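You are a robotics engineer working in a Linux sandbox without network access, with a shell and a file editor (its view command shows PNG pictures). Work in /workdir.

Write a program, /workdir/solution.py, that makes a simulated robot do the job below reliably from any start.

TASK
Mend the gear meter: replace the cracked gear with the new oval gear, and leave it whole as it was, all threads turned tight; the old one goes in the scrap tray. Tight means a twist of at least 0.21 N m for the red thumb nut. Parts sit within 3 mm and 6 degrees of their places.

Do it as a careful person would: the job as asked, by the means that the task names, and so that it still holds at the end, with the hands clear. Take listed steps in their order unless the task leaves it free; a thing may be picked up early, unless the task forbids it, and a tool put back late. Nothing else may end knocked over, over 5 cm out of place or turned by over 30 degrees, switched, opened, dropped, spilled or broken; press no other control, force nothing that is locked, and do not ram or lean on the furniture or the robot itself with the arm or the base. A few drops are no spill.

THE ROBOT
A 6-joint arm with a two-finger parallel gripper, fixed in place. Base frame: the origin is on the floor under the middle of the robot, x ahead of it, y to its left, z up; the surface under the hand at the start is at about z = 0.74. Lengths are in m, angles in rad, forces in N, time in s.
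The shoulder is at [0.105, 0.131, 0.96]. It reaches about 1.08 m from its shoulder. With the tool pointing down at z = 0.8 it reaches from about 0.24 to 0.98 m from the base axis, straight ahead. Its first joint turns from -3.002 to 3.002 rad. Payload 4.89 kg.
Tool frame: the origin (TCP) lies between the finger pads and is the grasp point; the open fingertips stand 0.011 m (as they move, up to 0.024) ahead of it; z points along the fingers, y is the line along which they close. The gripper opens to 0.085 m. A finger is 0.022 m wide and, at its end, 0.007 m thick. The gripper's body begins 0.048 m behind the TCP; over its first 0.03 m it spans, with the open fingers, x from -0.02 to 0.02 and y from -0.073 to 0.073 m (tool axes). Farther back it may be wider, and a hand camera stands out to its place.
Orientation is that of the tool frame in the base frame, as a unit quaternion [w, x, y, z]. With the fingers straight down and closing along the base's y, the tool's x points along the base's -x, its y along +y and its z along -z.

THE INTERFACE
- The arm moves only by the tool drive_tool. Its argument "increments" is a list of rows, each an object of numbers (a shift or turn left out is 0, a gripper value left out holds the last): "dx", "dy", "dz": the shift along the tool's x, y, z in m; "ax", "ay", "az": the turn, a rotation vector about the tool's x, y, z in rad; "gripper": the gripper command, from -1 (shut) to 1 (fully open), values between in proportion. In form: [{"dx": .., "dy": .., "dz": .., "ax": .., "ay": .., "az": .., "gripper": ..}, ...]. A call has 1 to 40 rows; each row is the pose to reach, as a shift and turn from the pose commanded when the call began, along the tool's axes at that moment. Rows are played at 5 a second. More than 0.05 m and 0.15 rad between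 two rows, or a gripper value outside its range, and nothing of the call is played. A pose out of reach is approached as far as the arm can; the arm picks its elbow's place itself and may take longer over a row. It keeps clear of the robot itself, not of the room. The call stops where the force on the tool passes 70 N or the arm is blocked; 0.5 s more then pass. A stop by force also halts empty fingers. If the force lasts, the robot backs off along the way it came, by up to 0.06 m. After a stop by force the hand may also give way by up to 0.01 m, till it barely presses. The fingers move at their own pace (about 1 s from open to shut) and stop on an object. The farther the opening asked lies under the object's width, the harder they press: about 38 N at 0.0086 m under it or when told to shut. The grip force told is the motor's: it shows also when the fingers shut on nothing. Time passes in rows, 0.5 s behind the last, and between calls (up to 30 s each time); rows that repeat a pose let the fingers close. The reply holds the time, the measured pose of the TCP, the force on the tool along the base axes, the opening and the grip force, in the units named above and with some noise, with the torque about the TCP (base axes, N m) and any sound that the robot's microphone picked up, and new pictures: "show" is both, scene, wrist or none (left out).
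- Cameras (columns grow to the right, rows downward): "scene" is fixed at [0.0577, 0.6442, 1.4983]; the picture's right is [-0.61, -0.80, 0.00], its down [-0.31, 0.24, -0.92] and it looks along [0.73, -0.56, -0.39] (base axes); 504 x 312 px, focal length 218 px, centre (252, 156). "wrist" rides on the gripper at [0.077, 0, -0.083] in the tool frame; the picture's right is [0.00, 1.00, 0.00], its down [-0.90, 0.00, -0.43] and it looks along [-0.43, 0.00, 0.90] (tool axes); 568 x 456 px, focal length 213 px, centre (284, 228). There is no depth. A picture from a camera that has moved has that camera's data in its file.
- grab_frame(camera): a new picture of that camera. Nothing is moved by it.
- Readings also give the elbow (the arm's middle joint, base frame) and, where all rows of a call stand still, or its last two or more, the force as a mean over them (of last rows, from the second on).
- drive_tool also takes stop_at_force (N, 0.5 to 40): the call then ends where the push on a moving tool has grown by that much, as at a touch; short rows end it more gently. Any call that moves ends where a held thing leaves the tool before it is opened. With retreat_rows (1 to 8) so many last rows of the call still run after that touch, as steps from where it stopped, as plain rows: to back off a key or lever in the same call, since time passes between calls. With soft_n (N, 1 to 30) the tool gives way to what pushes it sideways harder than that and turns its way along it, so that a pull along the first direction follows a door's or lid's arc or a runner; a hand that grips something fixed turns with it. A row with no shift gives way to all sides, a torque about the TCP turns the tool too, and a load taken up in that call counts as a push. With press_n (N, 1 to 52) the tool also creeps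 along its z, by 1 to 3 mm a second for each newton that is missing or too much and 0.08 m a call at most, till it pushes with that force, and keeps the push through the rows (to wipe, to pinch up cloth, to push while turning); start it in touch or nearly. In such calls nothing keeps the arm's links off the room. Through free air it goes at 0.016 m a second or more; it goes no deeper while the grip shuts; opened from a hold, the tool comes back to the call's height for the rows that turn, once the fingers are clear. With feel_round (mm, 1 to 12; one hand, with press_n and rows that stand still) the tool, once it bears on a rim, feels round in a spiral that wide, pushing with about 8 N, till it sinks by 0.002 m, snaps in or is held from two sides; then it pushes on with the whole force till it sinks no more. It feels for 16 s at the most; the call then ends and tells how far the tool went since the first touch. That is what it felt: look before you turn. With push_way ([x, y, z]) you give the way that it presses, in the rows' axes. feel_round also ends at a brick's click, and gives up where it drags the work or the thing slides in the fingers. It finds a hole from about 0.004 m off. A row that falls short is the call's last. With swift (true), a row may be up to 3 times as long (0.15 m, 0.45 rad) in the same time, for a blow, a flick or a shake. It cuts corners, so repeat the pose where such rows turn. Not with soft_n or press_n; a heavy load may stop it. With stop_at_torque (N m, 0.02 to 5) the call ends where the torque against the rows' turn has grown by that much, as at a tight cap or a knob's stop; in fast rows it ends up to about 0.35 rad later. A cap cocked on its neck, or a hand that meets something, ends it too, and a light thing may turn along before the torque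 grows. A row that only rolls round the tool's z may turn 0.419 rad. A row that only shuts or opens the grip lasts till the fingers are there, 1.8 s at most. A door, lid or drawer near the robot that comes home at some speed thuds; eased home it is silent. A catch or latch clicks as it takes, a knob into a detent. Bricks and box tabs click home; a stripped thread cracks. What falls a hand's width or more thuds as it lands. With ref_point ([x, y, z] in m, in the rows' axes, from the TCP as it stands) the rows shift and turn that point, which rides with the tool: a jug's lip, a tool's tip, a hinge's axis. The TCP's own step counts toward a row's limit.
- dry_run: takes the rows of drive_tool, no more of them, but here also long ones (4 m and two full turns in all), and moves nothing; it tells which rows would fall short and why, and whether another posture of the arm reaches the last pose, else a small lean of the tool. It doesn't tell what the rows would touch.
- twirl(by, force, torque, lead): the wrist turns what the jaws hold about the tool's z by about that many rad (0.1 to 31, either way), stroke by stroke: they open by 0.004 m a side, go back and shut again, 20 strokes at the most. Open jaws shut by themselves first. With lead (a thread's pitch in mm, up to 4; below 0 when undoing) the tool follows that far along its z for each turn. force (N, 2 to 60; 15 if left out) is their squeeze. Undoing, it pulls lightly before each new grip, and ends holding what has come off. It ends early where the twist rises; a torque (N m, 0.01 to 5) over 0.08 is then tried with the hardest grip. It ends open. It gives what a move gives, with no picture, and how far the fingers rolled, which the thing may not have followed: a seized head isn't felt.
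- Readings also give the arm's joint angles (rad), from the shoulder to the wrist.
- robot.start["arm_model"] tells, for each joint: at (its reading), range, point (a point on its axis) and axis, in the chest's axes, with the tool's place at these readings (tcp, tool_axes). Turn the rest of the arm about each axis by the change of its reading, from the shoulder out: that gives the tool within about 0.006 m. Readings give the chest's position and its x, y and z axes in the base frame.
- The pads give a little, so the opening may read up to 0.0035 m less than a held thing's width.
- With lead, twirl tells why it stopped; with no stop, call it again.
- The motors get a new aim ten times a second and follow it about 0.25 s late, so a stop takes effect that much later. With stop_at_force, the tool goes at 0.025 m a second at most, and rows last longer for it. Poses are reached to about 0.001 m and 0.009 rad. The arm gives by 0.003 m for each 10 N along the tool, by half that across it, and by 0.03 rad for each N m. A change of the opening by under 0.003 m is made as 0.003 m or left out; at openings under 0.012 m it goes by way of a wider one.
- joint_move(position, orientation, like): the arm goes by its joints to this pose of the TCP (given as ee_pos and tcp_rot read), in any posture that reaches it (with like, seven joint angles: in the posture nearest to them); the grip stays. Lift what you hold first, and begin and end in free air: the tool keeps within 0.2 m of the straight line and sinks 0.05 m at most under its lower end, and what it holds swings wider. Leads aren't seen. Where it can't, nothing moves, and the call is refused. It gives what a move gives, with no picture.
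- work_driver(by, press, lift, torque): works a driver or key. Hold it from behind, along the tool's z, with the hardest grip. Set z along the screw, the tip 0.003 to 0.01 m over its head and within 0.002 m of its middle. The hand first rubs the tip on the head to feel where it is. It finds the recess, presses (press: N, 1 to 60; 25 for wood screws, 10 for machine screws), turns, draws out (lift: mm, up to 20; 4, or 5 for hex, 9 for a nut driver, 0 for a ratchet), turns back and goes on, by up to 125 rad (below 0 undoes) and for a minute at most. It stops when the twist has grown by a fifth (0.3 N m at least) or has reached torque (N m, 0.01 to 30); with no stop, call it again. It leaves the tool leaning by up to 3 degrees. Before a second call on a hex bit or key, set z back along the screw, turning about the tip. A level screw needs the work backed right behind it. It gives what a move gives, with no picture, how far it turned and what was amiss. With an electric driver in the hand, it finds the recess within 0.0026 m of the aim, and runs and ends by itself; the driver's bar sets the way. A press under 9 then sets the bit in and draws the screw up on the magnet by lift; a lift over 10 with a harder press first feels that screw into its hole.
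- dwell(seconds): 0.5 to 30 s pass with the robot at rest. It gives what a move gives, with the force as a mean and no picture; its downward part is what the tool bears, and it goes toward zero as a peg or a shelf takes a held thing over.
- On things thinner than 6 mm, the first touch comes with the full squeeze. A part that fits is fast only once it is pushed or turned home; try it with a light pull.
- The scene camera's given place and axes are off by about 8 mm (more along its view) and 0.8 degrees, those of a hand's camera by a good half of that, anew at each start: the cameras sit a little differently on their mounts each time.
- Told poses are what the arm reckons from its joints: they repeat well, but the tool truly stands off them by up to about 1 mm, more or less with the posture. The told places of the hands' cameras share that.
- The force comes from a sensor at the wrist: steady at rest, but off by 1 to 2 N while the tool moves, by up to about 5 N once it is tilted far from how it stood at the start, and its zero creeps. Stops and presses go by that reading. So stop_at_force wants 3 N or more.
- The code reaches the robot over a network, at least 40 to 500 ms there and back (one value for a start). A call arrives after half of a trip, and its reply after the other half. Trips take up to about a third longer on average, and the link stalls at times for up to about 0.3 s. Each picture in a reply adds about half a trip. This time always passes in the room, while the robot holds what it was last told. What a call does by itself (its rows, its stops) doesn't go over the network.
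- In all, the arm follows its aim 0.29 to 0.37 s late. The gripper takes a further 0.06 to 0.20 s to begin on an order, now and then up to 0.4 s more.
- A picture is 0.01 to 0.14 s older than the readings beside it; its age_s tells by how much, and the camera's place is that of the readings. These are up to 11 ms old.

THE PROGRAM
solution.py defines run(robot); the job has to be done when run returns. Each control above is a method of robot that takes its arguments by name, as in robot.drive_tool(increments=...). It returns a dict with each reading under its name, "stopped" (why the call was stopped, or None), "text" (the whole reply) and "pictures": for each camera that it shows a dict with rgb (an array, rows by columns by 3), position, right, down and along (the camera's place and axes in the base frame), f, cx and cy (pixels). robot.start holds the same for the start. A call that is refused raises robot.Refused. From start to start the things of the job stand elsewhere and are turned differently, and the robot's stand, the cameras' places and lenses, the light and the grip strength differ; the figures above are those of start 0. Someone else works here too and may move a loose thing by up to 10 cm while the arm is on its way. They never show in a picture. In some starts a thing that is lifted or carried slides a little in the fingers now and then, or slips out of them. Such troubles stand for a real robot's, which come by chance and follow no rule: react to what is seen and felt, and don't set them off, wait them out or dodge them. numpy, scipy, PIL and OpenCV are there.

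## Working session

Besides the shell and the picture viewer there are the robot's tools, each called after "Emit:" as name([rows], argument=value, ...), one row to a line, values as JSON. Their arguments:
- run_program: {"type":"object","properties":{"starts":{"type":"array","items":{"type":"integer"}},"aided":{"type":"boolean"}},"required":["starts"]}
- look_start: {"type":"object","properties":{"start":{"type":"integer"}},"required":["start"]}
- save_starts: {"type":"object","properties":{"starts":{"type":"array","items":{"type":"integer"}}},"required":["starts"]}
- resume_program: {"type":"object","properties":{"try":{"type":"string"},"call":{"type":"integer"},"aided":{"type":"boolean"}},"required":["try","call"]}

Start 0 reads:
time: 0.0
ee_pos: [0.5279, -0.0182, 1.0214]
tcp_rot: [0.001, -0.001, 1.0, 0.0]
force: [0.0, 0.0, 0.0]
torque: [0.0, 0.0, 0.0]
gripper_width: 0.0852
grasp_force: 0.0
joint angles: [-0.33, -0.058, 0.0, 1.943, 1.887, 1.571, -0.33]
elbow: [0.0389, 0.0151, 1.384]
chest position: [0.0001, -0.0001, 0.9599]
chest axes: [[1.0, 0.0004, 0.0], [-0.0004, 1.0, 0.0], [0.0, 0.0, 1.0]]
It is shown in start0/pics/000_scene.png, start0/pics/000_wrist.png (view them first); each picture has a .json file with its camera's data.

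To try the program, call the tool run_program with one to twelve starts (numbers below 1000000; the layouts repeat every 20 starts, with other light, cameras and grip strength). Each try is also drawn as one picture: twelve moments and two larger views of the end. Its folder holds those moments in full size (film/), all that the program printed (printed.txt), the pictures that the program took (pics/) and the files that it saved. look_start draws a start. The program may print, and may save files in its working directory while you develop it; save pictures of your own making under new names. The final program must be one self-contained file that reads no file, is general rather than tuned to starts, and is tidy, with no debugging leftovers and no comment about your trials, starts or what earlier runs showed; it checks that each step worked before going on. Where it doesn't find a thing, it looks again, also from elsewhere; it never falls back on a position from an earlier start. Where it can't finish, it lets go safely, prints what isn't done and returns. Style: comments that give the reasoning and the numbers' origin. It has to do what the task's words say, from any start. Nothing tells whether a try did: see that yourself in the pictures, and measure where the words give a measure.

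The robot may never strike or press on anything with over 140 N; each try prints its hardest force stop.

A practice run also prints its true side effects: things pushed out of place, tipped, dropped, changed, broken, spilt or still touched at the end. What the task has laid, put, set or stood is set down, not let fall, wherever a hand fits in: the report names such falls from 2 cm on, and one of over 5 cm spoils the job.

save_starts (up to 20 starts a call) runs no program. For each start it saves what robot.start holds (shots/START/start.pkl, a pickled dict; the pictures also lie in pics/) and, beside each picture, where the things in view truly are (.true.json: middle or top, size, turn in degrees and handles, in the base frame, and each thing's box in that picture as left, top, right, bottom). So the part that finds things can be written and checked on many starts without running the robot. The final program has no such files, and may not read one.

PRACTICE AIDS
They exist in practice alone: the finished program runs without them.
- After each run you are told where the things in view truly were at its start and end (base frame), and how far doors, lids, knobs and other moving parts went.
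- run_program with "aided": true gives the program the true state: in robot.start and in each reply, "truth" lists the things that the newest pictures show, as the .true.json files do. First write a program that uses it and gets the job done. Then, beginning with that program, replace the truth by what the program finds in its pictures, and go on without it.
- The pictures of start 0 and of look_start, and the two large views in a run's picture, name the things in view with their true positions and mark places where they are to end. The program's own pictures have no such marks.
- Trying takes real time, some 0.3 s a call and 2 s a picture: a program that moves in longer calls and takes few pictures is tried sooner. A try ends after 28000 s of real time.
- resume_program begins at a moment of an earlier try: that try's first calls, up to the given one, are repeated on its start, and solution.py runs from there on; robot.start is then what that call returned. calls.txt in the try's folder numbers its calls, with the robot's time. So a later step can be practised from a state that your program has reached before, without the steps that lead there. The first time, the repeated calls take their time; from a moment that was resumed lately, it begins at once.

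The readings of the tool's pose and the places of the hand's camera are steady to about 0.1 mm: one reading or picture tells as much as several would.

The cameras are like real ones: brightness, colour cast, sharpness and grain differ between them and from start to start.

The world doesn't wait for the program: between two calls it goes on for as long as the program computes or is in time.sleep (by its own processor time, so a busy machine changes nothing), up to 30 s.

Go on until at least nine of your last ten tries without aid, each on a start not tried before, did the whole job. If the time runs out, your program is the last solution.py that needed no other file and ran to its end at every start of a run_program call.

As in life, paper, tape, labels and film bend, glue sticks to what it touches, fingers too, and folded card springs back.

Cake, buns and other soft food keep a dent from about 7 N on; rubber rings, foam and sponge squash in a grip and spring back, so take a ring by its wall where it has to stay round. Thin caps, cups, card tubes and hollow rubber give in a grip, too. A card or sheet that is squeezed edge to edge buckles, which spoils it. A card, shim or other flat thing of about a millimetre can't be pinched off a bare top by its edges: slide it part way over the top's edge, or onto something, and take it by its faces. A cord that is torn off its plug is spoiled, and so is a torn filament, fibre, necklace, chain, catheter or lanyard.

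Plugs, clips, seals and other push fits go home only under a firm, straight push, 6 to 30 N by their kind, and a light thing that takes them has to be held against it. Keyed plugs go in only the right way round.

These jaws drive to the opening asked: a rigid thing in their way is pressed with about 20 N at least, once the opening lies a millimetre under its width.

```bash
cd /workdir; ls -laR . | head -50; cat start0/pics/*.json; python3 -c "import numpy, scipy, cv2, PIL; print(numpy.__version__, scipy.__version__, cv2.__version__, PIL.__version__)"; nproc; free -g
```

```text
.:
total 16
drwxr-xr-x  4 agent agent 4096 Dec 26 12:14 .
drwxr-xr-x 22 root  root  4096 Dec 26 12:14 ..
drwxr-xr-x  2 agent agent 4096 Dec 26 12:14 pics
drwxr-xr-x  3 agent agent 4096 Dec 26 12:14 start0

./pics:
total 8
drwxr-xr-x 2 agent agent 4096 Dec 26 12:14 .
drwxr-xr-x 4 agent agent 4096 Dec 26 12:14 ..

./start0:
total 12
drwxr-xr-x 3 agent agent 4096 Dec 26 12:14 .
drwxr-xr-x 4 agent agent 4096 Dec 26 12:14 ..
drwxr-xr-x 2 agent agent 4096 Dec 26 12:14 pics

./start0/pics:
total 536
drwxr-xr-x 2 agent agent   4096 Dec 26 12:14 .
drwxr-xr-x 3 agent agent   4096 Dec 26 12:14 ..
-rw-r--r-- 1 agent agent    198 Jan  1  1970 000_scene.json
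-rw-r--r-- 1 agent agent 196350 Jan  1  1970 000_scene.png
-rw-r--r-- 1 agent agent    193 Jan  1  1970 000_wrist.json
-rw-r--r-- 1 agent agent 334324 Jan  1  1970 000_wrist.png
{"position": [0.0577, 0.6442, 1.4983], "right": [-0.6059, -0.7955, 0.0], "down": [-0.309, 0.2353, -0.9215], "along": [0.7331, -0.5583, -0.3884], "f": 218.0, "cx": 252.0, "cy": 156.0, "age_s": 0.131}{"position": [0.4501, -0.0178, 1.1044], "right": [-0.0, 1.0, 0.0015], "down": [0.9025, -0.0006, 0.4307], "along": [0.4307, 0.0013, -0.9025], "f": 212.6, "cx": 284.0, "cy": 228.0, "age_s": 0.12}2.3.5 1.16.1 4.12.0 12.3.0
2
               total        used        free      shared  buff/cache   available
Mem:               3           0           3           0           0           3
Swap:              0           0           0
```

View /workdir/start0/pics/000_scene.png

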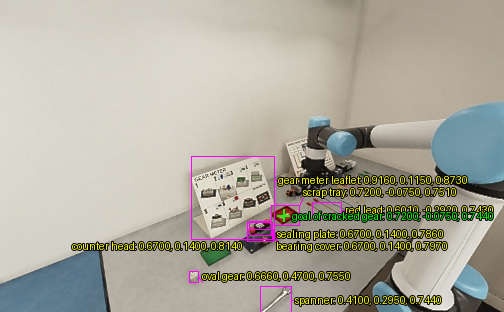

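View /workdir/start0/pics/000_wrist.png

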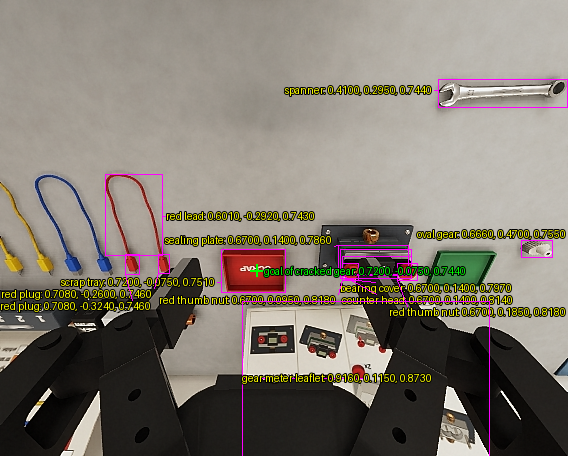

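Emit:
save_starts(starts=[0,1,2,3,4,5,6,7,8,9,10,11,12,13,14,15,16,17,18,19])

```text
shots/0: start.pkl, pics/000_scene.true.json, pics/000_wrist.true.json
shots/1: start.pkl, pics/000_scene.true.json, pics/000_wrist.true.json
shots/2: start.pkl, pics/000_scene.true.json, pics/000_wrist.true.json
shots/3: start.pkl, pics/000_scene.true.json, pics/000_wrist.true.json
shots/4: start.pkl, pics/000_scene.true.json, pics/000_wrist.true.json
shots/5: start.pkl, pics/000_scene.true.json, pics/000_wrist.true.json
shots/6: start.pkl, pics/000_scene.true.json, pics/000_wrist.true.json
shots/7: start.pkl, pics/000_scene.true.json, pics/000_wrist.true.json
shots/8: start.pkl, pics/000_scene.true.json, pics/000_wrist.true.json
shots/9: start.pkl, pics/000_scene.true.json, pics/000_wrist.true.json
shots/10: start.pkl, pics/000_scene.true.json, pics/000_wrist.true.json
shots/11: start.pkl, pics/000_scene.true.json, pics/000_wrist.true.json
shots/12: start.pkl, pics/000_scene.true.json, pics/000_wrist.true.json
shots/13: start.pkl, pics/000_scene.true.json, pics/000_wrist.true.json
shots/14: start.pkl, pics/000_scene.true.json, pics/000_wrist.true.json
shots/15: start.pkl, pics/000_scene.true.json, pics/000_wrist.true.json
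shots/16: start.pkl, pics/000_scene.true.json, pics/000_wrist.true.json
shots/17: start.pkl, pics/000_scene.true.json, pics/000_wrist.true.json
shots/18: start.pkl, pics/000_scene.true.json, pics/000_wrist.true.json
shots/19: start.pkl, pics/000_scene.true.json, pics/000_wrist.true.json
```

```bash
cd /workdir; ls -R shots/0; cat shots/0/pics/000_wrist.true.json; echo; cat shots/0/pics/000_scene.true.json; python3 -c "
import pickle
d=pickle.load(open('shots/0/start.pkl','rb'))
for k,v in d.items():
    if k=='pictures':
        for c,p in v.items(): print(c,{a:(b if a!='rgb' else b.shape) for a,b in p.items()})
    else: print(k,repr(v))
"
```

```text
shots/0:
pics
start.pkl

shots/0/pics:
000_scene.json
000_scene.png
000_scene.true.json
000_wrist.json
000_wrist.png
000_wrist.true.json
{"time_s": 0.0, "things": [{"name": "oval gear", "centre": [0.666, 0.47, 0.755], "size": [0.036, 0.022, 0.031], "yaw": -74.0, "tilt": 0, "foot_top_z": [0.74, 0.771], "box": [521, 240, 552, 257]}, {"name": "sealing plate", "centre": [0.67, 0.14, 0.786], "size": [0.114, 0.056, 0.008], "yaw": -90.0, "tilt": 0, "foot_top_z": [0.782, 0.79], "box": [338, 245, 408, 274]}, {"name": "bearing cover", "centre": [0.67, 0.14, 0.797], "size": [0.11, 0.052, 0.014], "yaw": -90.0, "tilt": 0, "foot_top_z": [0.79, 0.804], "box": [340, 249, 411, 278]}, {"name": "counter head", "centre": [0.67, 0.14, 0.814], "size": [0.11, 0.044, 0.02], "yaw": -90.0, "tilt": 0, "foot_top_z": [0.804, 0.824], "box": [342, 256, 411, 275]}, {"name": "red thumb nut", "centre": [0.67, 0.185, 0.818], "size": [0.028, 0.028, 0.015], "yaw": -90.0, "tilt": 0, "foot_top_z": [0.81, 0.825], "box": [397, 263, 417, 280]}, {"name": "red thumb nut", "centre": [0.67, 0.095, 0.818], "size": [0.028, 0.028, 0.015], "yaw": -90.0, "tilt": 0, "foot_top_z":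 [0.81, 0.825], "box": [342, 263, 358, 280]}, {"name": "scrap tray", "top": [0.72, -0.075, 0.744], "size": [0.112, 0.082], "yaw": -90.0}, {"name": "scrap tray", "centre": [0.72, -0.075, 0.751], "size": [0.12, 0.09, 0.022], "yaw": -90.0, "tilt": 0, "foot_top_z": [0.74, 0.762], "box": [221, 249, 285, 292]}, {"name": "red lead", "centre": [0.601, -0.292, 0.743], "corners": [[0.54, -0.268, 0.742], [0.535, -0.314, 0.742], [0.686, -0.324, 0.746], [0.686, -0.26, 0.746]], "top_z": 0.747, "box": [105, 174, 162, 255]}, {"name": "red plug", "centre": [0.708, -0.26, 0.746], "size": [0.013, 0.013, 0.048], "yaw": -90.0, "tilt": 90, "foot_top_z": [0.74, 0.753], "box": [158, 254, 169, 273]}, {"name": "spanner", "centre": [0.41, 0.295, 0.744], "size": [0.174, 0.03, 0.009], "yaw": -87.0, "tilt": 1, "foot_top_z": [0.738, 0.749], "handles": [[0.409, 0.294, 0.744]], "box": [438, 79, 567, 107]}, {"name": "gear meter leaflet", "centre": [0.916, 0.115, 0.873], "size": [0.42, 0.193, 0.265], "yaw": -87.0, "tilt": 0, "foot_top_z": [0.74, 1.005], "box": [242, 301, 489, 456]}, {"name": "red plug", "centre": [0.708, -0.324, 0.746], "size": [0.013, 0.013, 0.048], "yaw": -90.0, "tilt": 90, "foot_top_z": [0.74, 0.753], "box": [125, 254, 139, 274]}]}
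{"time_s": 0.0, "things": [{"name": "oval gear", "centre": [0.666, 0.47, 0.755], "size": [0.036, 0.022, 0.031], "yaw": -74.0, "tilt": 0, "foot_top_z": [0.74, 0.771], "box": [189, 271, 198, 282]}, {"name": "sealing plate", "centre": [0.67, 0.14, 0.786], "size": [0.114, 0.056, 0.008], "yaw": -90.0, "tilt": 0, "foot_top_z": [0.782, 0.79], "box": [247, 229, 273, 241]}, {"name": "bearing cover", "centre": [0.67, 0.14, 0.797], "size": [0.11, 0.052, 0.014], "yaw": -90.0, "tilt": 0, "foot_top_z": [0.79, 0.804], "box": [247, 222, 272, 239]}, {"name": "counter head", "centre": [0.67, 0.14, 0.814], "size": [0.11, 0.044, 0.02], "yaw": -90.0, "tilt": 0, "foot_top_z": [0.804, 0.824], "box": [249, 221, 271, 235]}, {"name": "red thumb nut", "centre": [0.67, 0.185, 0.818], "size": [0.028, 0.028, 0.015], "yaw": -90.0, "tilt": 0, "foot_top_z": [0.81, 0.825]}, {"name": "red thumb nut", "centre": [0.67, 0.095, 0.818], "size": [0.028, 0.028, 0.015], "yaw": -90.0, "tilt": 0, "foot_top_z": [0.81, 0.825]}, {"name": "scrap tray", "top": [0.72, -0.075, 0.744], "size": [0.112, 0.082], "yaw": -90.0}, {"name": "scrap tray", "centre": [0.72, -0.075, 0.751], "size": [0.12, 0.09, 0.022], "yaw": -90.0, "tilt": 0, "foot_top_z": [0.74, 0.762], "box": [271, 205, 299, 225]}, {"name": "red lead", "centre": [0.601, -0.292, 0.743], "corners": [[0.54, -0.268, 0.742], [0.535, -0.314, 0.742], [0.686, -0.324, 0.746], [0.686, -0.26, 0.746]], "top_z": 0.747, "box": [312, 202, 341, 219]}, {"name": "red plug", "centre": [0.708, -0.26, 0.746], "size": [0.013, 0.013, 0.048], "yaw": -90.0, "tilt": 90, "foot_top_z": [0.74, 0.753]}, {"name": "spanner", "centre": [0.41, 0.295, 0.744], "size": [0.174, 0.03, 0.009], "yaw": -87.0, "tilt": 1, "foot_top_z": [0.738, 0.749], "handles": [[0.409, 0.294, 0.744]], "box": [260, 286, 291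, 312]}, {"name": "gear meter leaflet", "centre": [0.916, 0.115, 0.873], "size": [0.42, 0.193, 0.265], "yaw": -87.0, "tilt": 0, "foot_top_z": [0.74, 1.005], "box": [191, 156, 274, 239]}, {"name": "red plug", "centre": [0.708, -0.324, 0.746], "size": [0.013, 0.013, 0.048], "yaw": -90.0, "tilt": 90, "foot_top_z": [0.74, 0.753]}]}stopped None
text 'time: 0.0\nee_pos: [0.5279, -0.0182, 1.0214]\ntcp_rot: [0.001, -0.001, 1.0, 0.0]\nforce: [0.0, 0.0, 0.0]\ntorque: [0.0, 0.0, 0.0]\ngripper_width: 0.0852\ngrasp_force: 0.0\njoint angles: [-0.33, -0.058, 0.0, 1.943, 1.887, 1.571, -0.33]\nelbow: [0.0389, 0.0151, 1.384]\nchest position: [0.0001, -0.0001, 0.9599]\nchest axes: [[1.0, 0.0004, 0.0], [-0.0004, 1.0, 0.0], [0.0, 0.0, 1.0]]'
time 0.0
ee_pos [0.5279, -0.0182, 1.0214]
tcp_rot [0.001, -0.001, 1.0, 0.0]
force [0.0, 0.0, 0.0]
torque [0.0, 0.0, 0.0]
gripper_width 0.0852
grasp_force 0.0
joint angles [-0.33, -0.058, 0.0, 1.943, 1.887, 1.571, -0.33]
elbow [0.0389, 0.0151, 1.384]
chest position [0.0001, -0.0001, 0.9599]
chest axes [[1.0, 0.0004, 0.0], [-0.0004, 1.0, 0.0], [0.0, 0.0, 1.0]]
scene {'position': array([0.0577, 0.6442, 1.4983]), 'right': array([-0.6059, -0.7955,  0.    ]), 'down': array([-0.309 ,  0.2353, -0.9215]), 'along': array([ 0.7331, -0.5583, -0.3884]), 'f': 218.0, 'cx': 252.0, 'cy': 156.0, 'age_s': 0.131, 'rgb': (312, 504, 3)}
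wrist {'position': array([ 0.4501, -0.0178,  1.1044]), 'right': array([-0.    ,  1.    ,  0.0015]), 'down': array([ 9.025e-01, -6.000e-04,  4.307e-01]), 'along': array([ 0.4307,  0.0013, -0.9025]), 'f': 212.6, 'cx': 284.0, 'cy': 228.0, 'age_s': 0.12, 'rgb': (456, 568, 3)}
arm_model {'at': [-0.32952, -0.05777, 0.0, 1.94273, 1.88618, 1.57062, -0.33004], 'range': [[-2.96706, 2.96706], [-1.65806, 1.95477], [0.0, 0.0], [0.03491, 2.86234], [-1.15192, 4.76475], [-2.96706, 2.96706], [-3.05433, 3.05433]], 'point': [[0.06, 0.0, 0.0], [0.1046, 0.1306, 0.0], [0.1046, 0.1306, 0.0], [0.0391, 0.0146, 0.4243], [0.3918, -0.1061, 0.3031], [0.4329, 0.0141, 0.3031], [0.5276, -0.0183, 0.2033]], 'axis': [[0.0, 0.0, 1.0], [0.3235, 0.9462, 0.0], [0.0, 0.0, 0.0], [0.3235, 0.9462, 0.0], [-0.3235, -0.9462, 0.0], [-0.9462, 0.3235, -0.0012], [0.0012, -0.0002, -1.0]], 'slides': [False, False, False, False, False, False, False], 'tcp': [0.5278, -0.0183, 0.0612], 'tool_axes': [[-1.0, -0.0006, -0.0012], [-0.0006, 1.0, -0.0002], [0.0012, -0.0002, -1.0]]}
```

```bash
cd /workdir; python3 -c "
import json,pickle
for s in range(20):
    d=pickle.load(open(f'shots/{s}/start.pkl','rb'))
    print('==',s,d['ee_pos'],d['tcp_rot'],d['chest position'],d['chest axes'][0],d['pictures']['scene']['position'],d['pictures']['scene']['f'],d['pictures']['wrist']['f'],d['pictures']['wrist']['rgb'].shape)
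    seen=set()
    for c in ('wrist','scene'):
        for t in json.load(open(f'shots/{s}/pics/000_{c}.true.json'))['things']:
            k=(t['name'],str(t.get('centre')))
            if k in seen or 'centre' not in t: continue
            seen.add(k)
            if t['name'] in ('red plug','bearing cover','sealing plate'): continue
            print('   ',c[0],t['name'],t.get('centre'),t.get('size'),t.get('yaw'),t.get('tilt'))
"
python3 -c "
from PIL import Image
ims=[Image.open(f'/workdir/shots/{s}/pics/000_wrist.png') for s in range(20)]
for k in range(2):
  W=Image.new('RGB',(568*3,456*3))
  for i,im in enumerate(ims[k*9:k*9+9]): W.paste(im,(568*(i%3),456*(i//3)))
  W.save(f'/tmp/w{k}.png')
ims=[Image.open(f'/workdir/shots/{s}/pics/000_scene.png') for s in range(20)]
W=Image.new('RGB',(504*4,312*5))
for i,im in enumerate(ims): W.paste(im,(504*(i%4),312*(i//4)))
W.save(f'/tmp/s.png')
"
```

```text
== 0 [0.5279, -0.0182, 1.0214] [0.001, -0.001, 1.0, 0.0] [0.0001, -0.0001, 0.9599] [1.0, 0.0004, 0.0] [0.0577 0.6442 1.4983] 218.0 212.6 (456, 568, 3)
    w oval gear [0.666, 0.47, 0.755] [0.036, 0.022, 0.031] -74.0 0
    w counter head [0.67, 0.14, 0.814] [0.11, 0.044, 0.02] -90.0 0
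    w red thumb nut [0.67, 0.185, 0.818] [0.028, 0.028, 0.015] -90.0 0
    w red thumb nut [0.67, 0.095, 0.818] [0.028, 0.028, 0.015] -90.0 0
    w scrap tray [0.72, -0.075, 0.751] [0.12, 0.09, 0.022] -90.0 0
    w red lead [0.601, -0.292, 0.743] None None None
    w spanner [0.41, 0.295, 0.744] [0.174, 0.03, 0.009] -87.0 1
    w gear meter leaflet [0.916, 0.115, 0.873] [0.42, 0.193, 0.265] -87.0 0
== 1 [0.5664, 0.0137, 1.0762] [0.001, 0.0, 1.0, 0.0] [-0.0, -0.0001, 0.9599] [1.0, 0.0004, 0.0] [ 0.0584 -0.494   1.3407] 188.8 212.6 (456, 568, 3)
    w oval gear [0.585, 0.055, 0.755] [0.036, 0.022, 0.031] -89.0 0
    w counter head [0.72, -0.06, 0.814] [0.11, 0.044, 0.02] -90.0 0
    w red thumb nut [0.72, -0.015, 0.818] [0.028, 0.028, 0.015] -90.0 0
    w red thumb nut [0.72, -0.105, 0.818] [0.028, 0.028, 0.015] -90.0 0
    w spanner [0.46, 0.095, 0.744] [0.174, 0.03, 0.009] -87.0 1
    w green spares tray [0.77, 0.145, 0.745] [0.11, 0.084, 0.011] -90.0 0
== 2 [0.5446, 0.1326, 1.0691] [0.0, 0.0, 1.0, 0.0] [-0.0001, 0.0, 0.9598] [1.0, 0.0004, 0.0] [ 0.0507 -0.4938  1.4939] 186.1 212.6 (456, 568, 3)
    w oval gear [0.58, 0.163, 0.759] [0.036, 0.022, 0.031] -51.0 0
    w counter head [0.62, -0.06, 0.814] [0.11, 0.044, 0.02] -90.0 0
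    w red thumb nut [0.62, -0.015, 0.818] [0.028, 0.028, 0.015] -90.0 0
    w red thumb nut [0.62, -0.105, 0.818] [0.028, 0.028, 0.015] -90.0 0
    w green spares tray [0.556, 0.178, 0.745] [0.11, 0.084, 0.011] -85.0 0
    w spanner [0.36, 0.095, 0.744] [0.174, 0.03, 0.009] -87.0 1
    w gear meter leaflet [0.861, 0.059, 0.873] [0.42, 0.193, 0.265] -83.0 0
== 3 [0.5859, -0.0963, 1.056] [0.0, 0.0, 1.0, 0.0] [0.0001, -0.0002, 0.9601] [1.0, 0.0004, 0.0] [ 0.0593 -0.4983  1.3379] 242.5 212.6 (456, 568, 3)
    w oval gear [0.648, -0.001, 0.755] [0.036, 0.022, 0.031] -127.0 0
    w counter head [0.77, -0.06, 0.814] [0.11, 0.044, 0.02] -90.0 0
    w red thumb nut [0.77, -0.015, 0.818] [0.028, 0.028, 0.015] -90.0 0
    w red thumb nut [0.77, -0.105, 0.818] [0.028, 0.028, 0.015] -90.0 0
    w spanner [0.51, 0.095, 0.744] [0.174, 0.03, 0.009] -87.0 1
    w scrap tray [0.82, -0.275, 0.751] [0.12, 0.09, 0.022] -90.0 0
== 4 [0.4437, -0.2435, 1.0487] [0.0, 0.0, 1.0, 0.0] [-0.0001, 0.0002, 0.9598] [1.0, 0.0, 0.0] [ 0.3998 -0.4946  1.4934] 195.3 212.6 (456, 568, 3)
    w oval gear [0.707, -0.036, 0.755] [0.036, 0.022, 0.031] 116.0 0
    w counter head [0.62, -0.11, 0.814] [0.11, 0.044, 0.02] -90.0 0
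    w red thumb nut [0.62, -0.065, 0.818] [0.028, 0.028, 0.015] -90.0 0
    w red thumb nut [0.62, -0.155, 0.818] [0.028, 0.028, 0.015] -90.0 0
    w scrap tray [0.67, -0.325, 0.751] [0.12, 0.09, 0.022] -90.0 0
    w spanner [0.36, 0.045, 0.744] [0.174, 0.03, 0.009] -87.0 1
    w red lead [0.551, -0.542, 0.743] None None None
== 5 [0.4733, -0.3327, 1.105] [0.0, 0.0, 1.0, 0.0] [-0.0, -0.0002, 0.9601] [1.0, 0.0004, 0.0] [ 0.0557 -0.492   1.4988] 201.8 212.6 (456, 568, 3)
    w oval gear [0.59, -0.002, 0.755] [0.036, 0.022, 0.031] 97.0 0
    w counter head [0.72, -0.06, 0.814] [0.11, 0.044, 0.02] -90.0 0
    w red thumb nut [0.72, -0.015, 0.818] [0.028, 0.028, 0.015] -90.0 0
    w red thumb nut [0.72, -0.105, 0.818] [0.028, 0.028, 0.015] -90.0 0
    w red lead [0.651, -0.492, 0.743] None None None
== 6 [0.435, -0.2245, 1.0191] [0.0, 0.001, 1.0, -0.002] [-0.0, -0.0, 0.9601] [1.0, 0.0, 0.0] [0.3983 0.4941 1.4938] 238.5 212.6 (456, 568, 3)
    w oval gear [0.835, -0.096, 0.755] [0.036, 0.022, 0.031] 43.0 0
    w counter head [0.72, -0.06, 0.814] [0.11, 0.044, 0.02] -90.0 0
    w red thumb nut [0.72, -0.015, 0.818] [0.028, 0.028, 0.015] -90.0 0
    w red thumb nut [0.72, -0.105, 0.818] [0.028, 0.028, 0.015] -90.0 0
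    w spanner [0.46, 0.095, 0.744] [0.174, 0.03, 0.009] -87.0 1
    w scrap tray [0.77, -0.275, 0.751] [0.12, 0.09, 0.022] -90.0 0
    w red lead [0.651, -0.492, 0.743] None None None
== 7 [0.488, -0.0816, 1.0642] [0.0, -0.002, 1.0, -0.001] [0.0, -0.0001, 0.9601] [1.0, 0.0004, 0.0] [ 0.0578 -0.4945  1.338 ] 244.8 212.6 (456, 568, 3)
    w oval gear [0.506, -0.162, 0.755] [0.036, 0.022, 0.031] -138.0 0
    w counter head [0.67, -0.16, 0.814] [0.11, 0.044, 0.02] -90.0 0
    w red thumb nut [0.67, -0.115, 0.818] [0.028, 0.028, 0.015] -90.0 0
    w red thumb nut [0.67, -0.205, 0.818] [0.028, 0.028, 0.015] -90.0 0
    w spanner [0.41, -0.005, 0.744] [0.174, 0.03, 0.009] -87.0 1
    w green spares tray [0.72, 0.045, 0.745] [0.11, 0.084, 0.011] -90.0 0
== 8 [0.5404, 0.0443, 1.1126] [0.001, 0.0, 1.0, 0.0] [0.0, 0.0001, 0.9601] [1.0, 0.0004, 0.0] [0.0558 0.492  1.4988] 259.4 212.6 (456, 568, 3)
    w oval gear [0.855, 0.204, 0.755] [0.036, 0.022, 0.031] 62.0 0
    w counter head [0.67, -0.01, 0.814] [0.11, 0.044, 0.02] -90.0 0
    w red thumb nut [0.67, 0.035, 0.818] [0.028, 0.028, 0.015] -90.0 0
    w red thumb nut [0.67, -0.055, 0.818] [0.028, 0.028, 0.015] -90.0 0
    w spanner [0.41, 0.145, 0.744] [0.174, 0.03, 0.009] -87.0 1
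    w green spares tray [0.72, 0.195, 0.745] [0.11, 0.084, 0.011] -90.0 0
== 9 [0.4023, -0.158, 1.0813] [0.0, -0.001, 1.0, 0.0] [0.0, 0.0, 0.9597] [1.0, 0.0004, 0.0] [ 0.0584 -0.496   1.3361] 253.6 212.6 (456, 568, 3)
    w oval gear [0.539, 0.087, 0.755] [0.036, 0.022, 0.031] 24.0 0
    w counter head [0.62, -0.01, 0.814] [0.11, 0.044, 0.02] -90.0 0
    w red thumb nut [0.62, 0.035, 0.818] [0.028, 0.028, 0.015] -90.0 0
    w red thumb nut [0.62, -0.055, 0.818] [0.028, 0.028, 0.015] -90.0 0
    w scrap tray [0.67, -0.225, 0.751] [0.12, 0.09, 0.022] -90.0 0
== 10 [0.5234, 0.2015, 1.0172] [0.001, 0.0, 1.0, -0.001] [-0.0, 0.0001, 0.9599] [1.0, 0.0, 0.0] [ 0.0537 -0.4916  1.3372] 189.5 212.6 (456, 568, 3)
    w oval gear [0.867, -0.179, 0.755] [0.036, 0.022, 0.031] -145.0 0
    w counter head [0.77, -0.16, 0.814] [0.11, 0.044, 0.02] -90.0 0
    w red thumb nut [0.77, -0.115, 0.818] [0.028, 0.028, 0.015] -90.0 0
    w red thumb nut [0.77, -0.205, 0.818] [0.028, 0.028, 0.015] -90.0 0
    w spanner [0.51, -0.005, 0.744] [0.174, 0.03, 0.009] -87.0 1
    w green spares tray [0.82, 0.045, 0.745] [0.11, 0.084, 0.011] -90.0 0
== 11 [0.3315, -0.3472, 1.115] [0.0, 0.0, 1.0, -0.001] [-0.0001, -0.0, 0.96] [1.0, 0.0004, 0.0] [0.2231 0.4917 1.4969] 192.2 212.6 (456, 568, 3)
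    w oval gear [0.647, 0.009, 0.755] [0.036, 0.022, 0.031] -54.0 0
    w counter head [0.77, -0.06, 0.814] [0.11, 0.044, 0.02] -90.0 0
== 12 [0.3787, -0.2603, 1.12] [0.0, -0.001, 1.0, 0.0] [0.0001, 0.0001, 0.96] [1.0, 0.0004, 0.0] [0.2281 0.4947 1.4931] 219.5 212.6 (456, 568, 3)
    w oval gear [0.528, 0.056, 0.755] [0.036, 0.022, 0.031] 128.0 0
    w counter head [0.67, 0.04, 0.814] [0.11, 0.044, 0.02] -90.0 0
    w red thumb nut [0.67, 0.085, 0.818] [0.028, 0.028, 0.015] -90.0 0
    w red thumb nut [0.67, -0.005, 0.818] [0.028, 0.028, 0.015] -90.0 0
== 13 [0.4785, -0.117, 1.0315] [-0.001, -0.001, 1.0, 0.0] [-0.0, 0.0001, 0.96] [1.0, 0.0004, 0.0] [0.0565 0.4941 1.4966] 256.8 212.6 (456, 568, 3)
    w oval gear [0.547, 0.017, 0.755] [0.036, 0.022, 0.031] -13.0 0
    w counter head [0.72, -0.01, 0.814] [0.11, 0.044, 0.02] -90.0 0
    w red thumb nut [0.72, 0.035, 0.818] [0.028, 0.028, 0.015] -90.0 0
    w red thumb nut [0.72, -0.055, 0.818] [0.028, 0.028, 0.015] -90.0 0
    w spanner [0.46, 0.145, 0.744] [0.174, 0.03, 0.009] -87.0 1
    w scrap tray [0.77, -0.225, 0.751] [0.12, 0.09, 0.022] -90.0 0
== 14 [0.4517, -0.2663, 1.0852] [0.001, 0.0, 1.0, -0.001] [0.0001, -0.0001, 0.9599] [1.0, 0.0004, 0.0] [ 0.0597 -0.4981  1.4987] 205.1 212.6 (456, 568, 3)
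    w oval gear [0.525, 0.204, 0.755] [0.036, 0.022, 0.031] -63.0 0
    w counter head [0.62, -0.06, 0.814] [0.11, 0.044, 0.02] -90.0 0
    w red thumb nut [0.62, -0.015, 0.818] [0.028, 0.028, 0.015] -90.0 0
    w red thumb nut [0.62, -0.105, 0.818] [0.028, 0.028, 0.015] -90.0 0
    w scrap tray [0.67, -0.275, 0.751] [0.12, 0.09, 0.022] -90.0 0
    w red lead [0.551, -0.492, 0.743] None None None
== 15 [0.4933, -0.1753, 1.1012] [0.0, -0.001, 1.0, -0.001] [-0.0001, -0.0001, 0.9597] [1.0, 0.0004, 0.0] [0.0552 0.4924 1.4975] 229.7 212.6 (456, 568, 3)
    w oval gear [0.668, 0.017, 0.755] [0.036, 0.022, 0.031] 73.0 0
    w counter head [0.77, 0.04, 0.814] [0.11, 0.044, 0.02] -90.0 0
    w red thumb nut [0.77, 0.085, 0.818] [0.028, 0.028, 0.015] -90.0 0
    w red thumb nut [0.77, -0.005, 0.818] [0.028, 0.028, 0.015] -90.0 0
== 16 [-0.1513, 0.5027, 1.0697] [-0.001, 0.0, 1.0, -0.001] [-0.0, 0.0001, 0.9602] [1.0, -0.0004, 0.0] [0.3939 0.65   1.4938] 231.3 212.6 (456, 568, 3)
    w oval gear [-0.019, 0.66, 0.755] [0.036, 0.022, 0.031] -64.0 0
    w counter head [0.06, 0.57, 0.814] [0.11, 0.044, 0.02] 0.0 0
    w red thumb nut [0.015, 0.57, 0.818] [0.028, 0.028, 0.015] 0.0 0
    w red thumb nut [0.105, 0.57, 0.818] [0.028, 0.028, 0.015] 0.0 0
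    w green spares tray [-0.145, 0.62, 0.745] [0.11, 0.084, 0.011] 0.0 0
    w spanner [-0.095, 0.31, 0.744] [0.174, 0.03, 0.009] 3.0 1
== 17 [0.4355, 0.4703, 1.0763] [0.0, 0.0, 1.0, 0.0] [-0.0, -0.0001, 0.96] [1.0, 0.0, 0.0] [ 0.0588 -0.6451  1.3395] 179.3 212.6 (456, 568, 3)
    w oval gear [0.188, 0.833, 0.755] [0.036, 0.022, 0.031] -34.0 0
    w counter head [0.375, 0.573, 0.814] [0.11, 0.044, 0.02] -45.0 0
    w red thumb nut [0.343, 0.605, 0.818] [0.028, 0.028, 0.015] -45.0 0
    w red thumb nut [0.407, 0.541, 0.818] [0.028, 0.028, 0.015] -45.0 0
    w scrap tray [0.562, 0.456, 0.751] [0.12, 0.09, 0.022] -45.0 0
    w gear meter leaflet [0.614, 0.708, 0.873] [0.42, 0.193, 0.265] -42.0 0
== 18 [0.5473, -0.1107, 1.067] [0.0, 0.0, 1.0, 0.0] [0.0002, -0.0, 0.96] [1.0, 0.0004, 0.0] [ 0.0592 -0.5011  1.4974] 189.6 212.6 (456, 568, 3)
    w oval gear [0.569, 0.04, 0.755] [0.036, 0.022, 0.031] 106.0 0
    w counter head [0.67, -0.06, 0.814] [0.11, 0.044, 0.02] -90.0 0
    w red thumb nut [0.67, -0.015, 0.818] [0.028, 0.028, 0.015] -90.0 0
    w red thumb nut [0.67, -0.105, 0.818] [0.028, 0.028, 0.015] -90.0 0
    w scrap tray [0.72, -0.275, 0.751] [0.12, 0.09, 0.022] -90.0 0
    w spanner [0.41, 0.095, 0.744] [0.174, 0.03, 0.009] -87.0 1
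    w green spares tray [0.72, 0.145, 0.745] [0.11, 0.084, 0.011] -90.0 0
== 19 [0.3714, -0.3839, 1.1001] [0.0, 0.0, 1.0, 0.0] [0.0001, 0.0001, 0.96] [1.0, 0.0, 0.0] [ 0.4037 -0.6429  1.4956] 197.3 212.6 (456, 568, 3)
    w oval gear [0.754, 0.015, 0.755] [0.036, 0.022, 0.031] -167.0 0
    w counter head [0.67, -0.06, 0.814] [0.11, 0.044, 0.02] -90.0 0
    w red thumb nut [0.67, -0.015, 0.818] [0.028, 0.028, 0.015] -90.0 0
    w red thumb nut [0.67, -0.105, 0.818] [0.028, 0.028, 0.015] -90.0 0
    w red lead [0.601, -0.492, 0.743] None None None
```

View /tmp/w0.png

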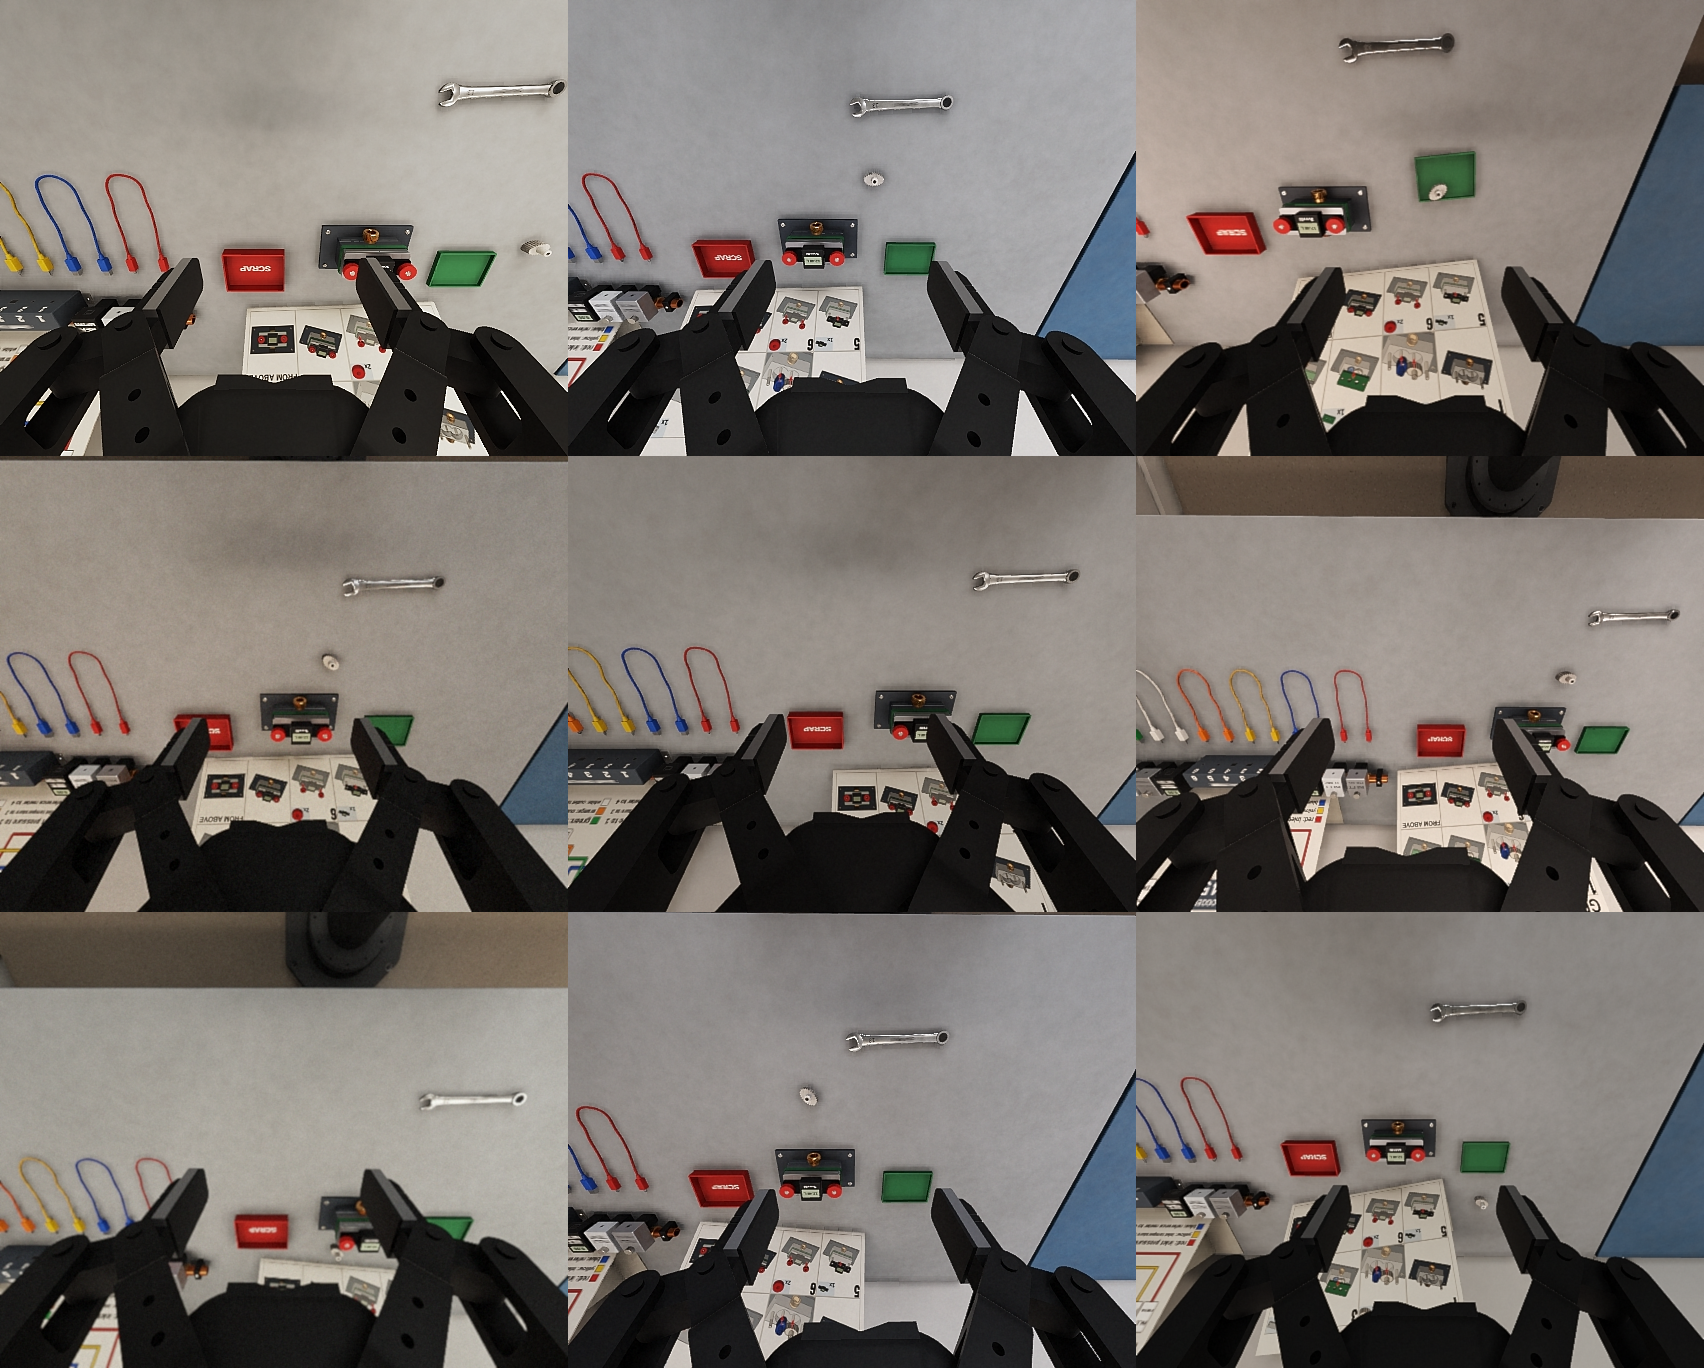

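View /tmp/s.png

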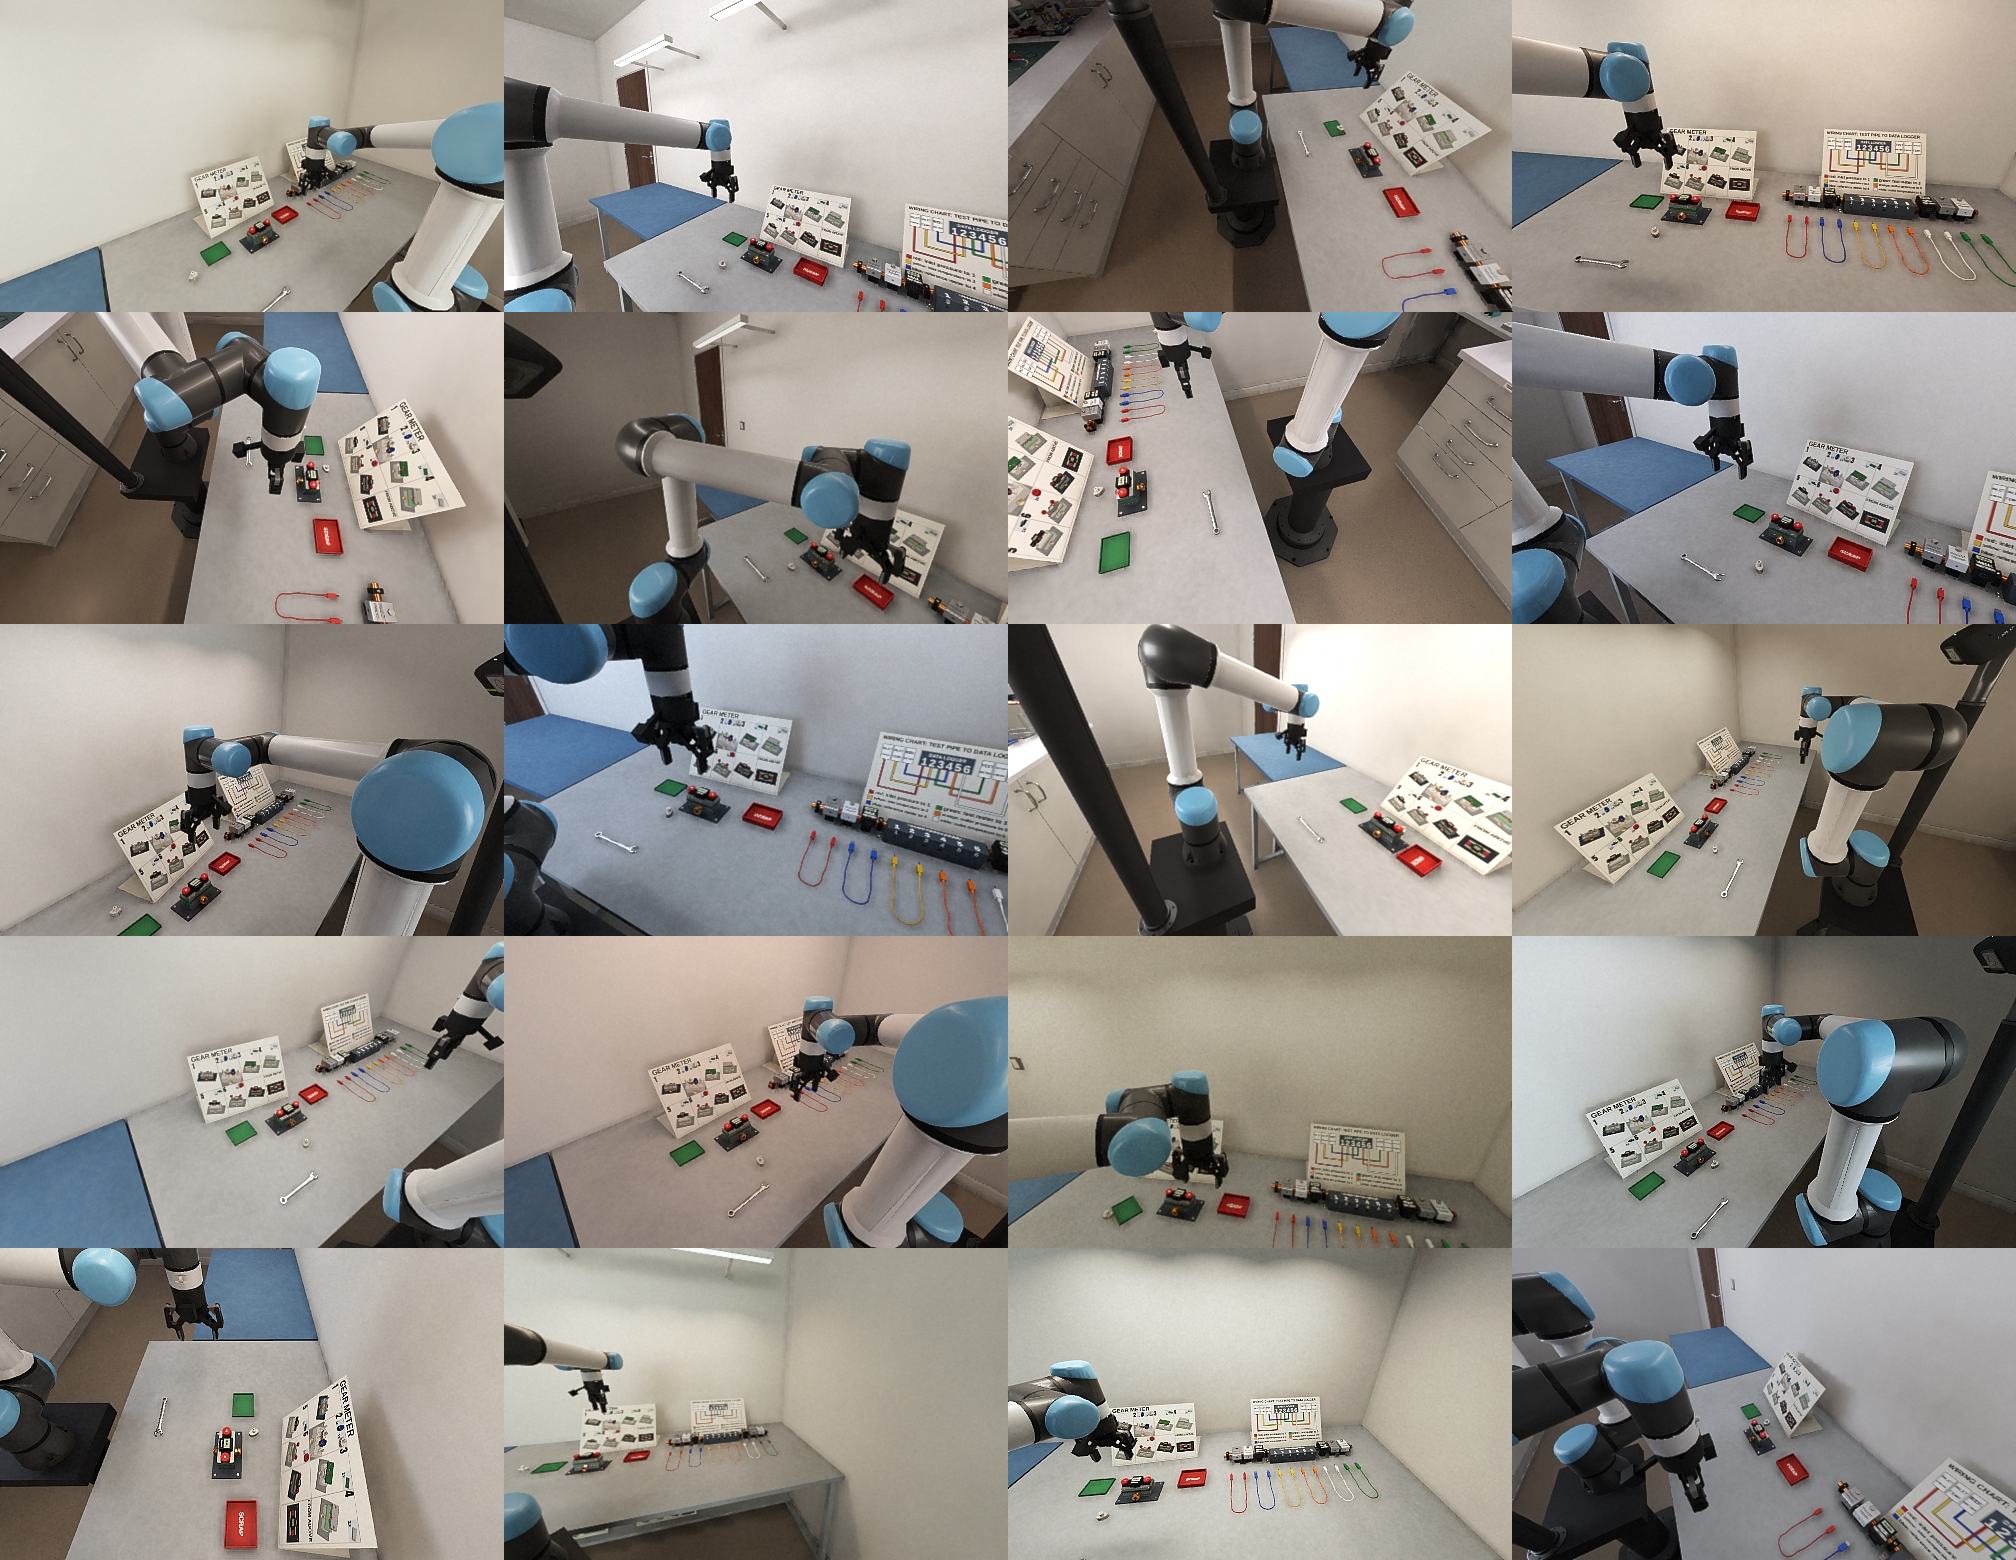

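```bash
mkdir -p /workdir/dev; cd /workdir; cat > dev/base.py <<'EOF'
import numpy as np, math, json, pickle
from scipy.spatial.transform import Rotation as Rot

def quat2R(q): return Rot.from_quat([q[1],q[2],q[3],q[0]]).as_matrix()
def R2quat(R):
    q=Rot.from_matrix(R).as_quat(); return [float(q[3]),float(q[0]),float(q[1]),float(q[2])]
def Rz(a): return Rot.from_rotvec([0,0,a]).as_matrix()
def Ry(a): return Rot.from_rotvec([0,a,0]).as_matrix()
def Rx(a): return Rot.from_rotvec([a,0,0]).as_matrix()
DOWN=np.diag([-1.,1,-1])
def down(yaw=0,tilt=0): return Rz(yaw)@Ry(-tilt)@DOWN

class Arm:
    def __init__(s,robot):
        s.r=robot; s.last=robot.start
        s.p=np.array(s.last['ee_pos']); s.R=quat2R(s.last['tcp_rot'])
    def sync(s):
        s.p=np.array(s.last['ee_pos']); s.R=quat2R(s.last['tcp_rot'])
    def go(s,p=None,R=None,grip=None,step=0.04,astep=0.14,hold=1,**kw):
        p=s.p if p is None else np.array(p,float); R=s.R if R is None else R
        while True:
            d=s.R.T@(p-s.p); a=Rot.from_matrix(s.R.T@R).as_rotvec()
            n=max(1,int(math.ceil(max(np.linalg.norm(d)/step,np.linalg.norm(a)/astep))))
            m=min(n,40-hold)
            rows=[]
            for i in list(range(1,m+1))+[m]*hold:
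                f=i/n
                row=dict(zip(('dx','dy','dz','ax','ay','az'),[float(v) for v in np.r_[d*f,a*f]]))
                if grip is not None: row['gripper']=float(np.clip(grip/0.085*2-1,-1,1))
                rows.append(row)
            s.last=s.r.drive_tool(increments=rows,**kw)
            f=m/n
            s.p=s.p+s.R@d*f; s.R=s.R@Rot.from_rotvec(a*f).as_matrix()
            if s.last['stopped']:
                print('stopped',s.last['stopped']); s.sync(); return s.last
            if m==n: return s.last
    def rep(s,tag=''):
        l=s.last
        print(tag,'t',l['time'],'p',l['ee_pos'],'q',l['tcp_rot'],'F',l['force'],'T',l['torque'],'w',l['gripper_width'],l['grasp_force'],'cmd',s.p.round(4))
EOF
cat dev/base.py > solution.py; cat >> solution.py <<'EOF'
def run(robot):
    import os,sys
    print(os.getcwd(), os.listdir('.'), sys.version, os.path.exists('/workdir/dev/base.py'))
    print(dir(robot))
    A=Arm(robot)
    print(robot.start.get('truth'))
    M=np.array([0.67,0.14,0.78])
    # leaflet
    for y in (0.22,0.115,0.01):
        A.go([0.80,y,1.03],down(0,0.9),show='wrist'); A.rep()
    print(A.last['text']); print({k:v for k,v in A.last.items() if k not in('text','pictures')})
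    for y in (0.22,0.115,0.01):
        A.go([0.75,y,0.94],down(0,0.8),show='wrist'); A.rep()
    A.go([0.70,0.14,0.92],down(0,0.0),show='wrist'); A.rep()
    A.go([0.72,0.14,0.87],down(0,0.0),show='wrist'); A.rep()
    A.go([0.65,0.14,0.87],down(0,0.0),show='wrist'); A.rep()
    A.go([0.63,0.14,0.87],down(0,0.7),show='wrist'); A.rep()
    A.go([0.67,0.14,0.87],down(math.pi/2,0.0),show='wrist'); A.rep()
    A.go([0.67,0.14,0.87],down(math.pi/2,0.5),show='wrist'); A.rep()
    A.go([0.67,0.47,0.87],down(0,0.0)); A.rep()
    A.go([0.68,0.47,0.79],down(0,0.0),show='wrist'); A.rep()
    A.go([0.66,0.47,0.795],down(0,0.6),show='wrist'); A.rep()
EOF
```

```text
(no output)
```

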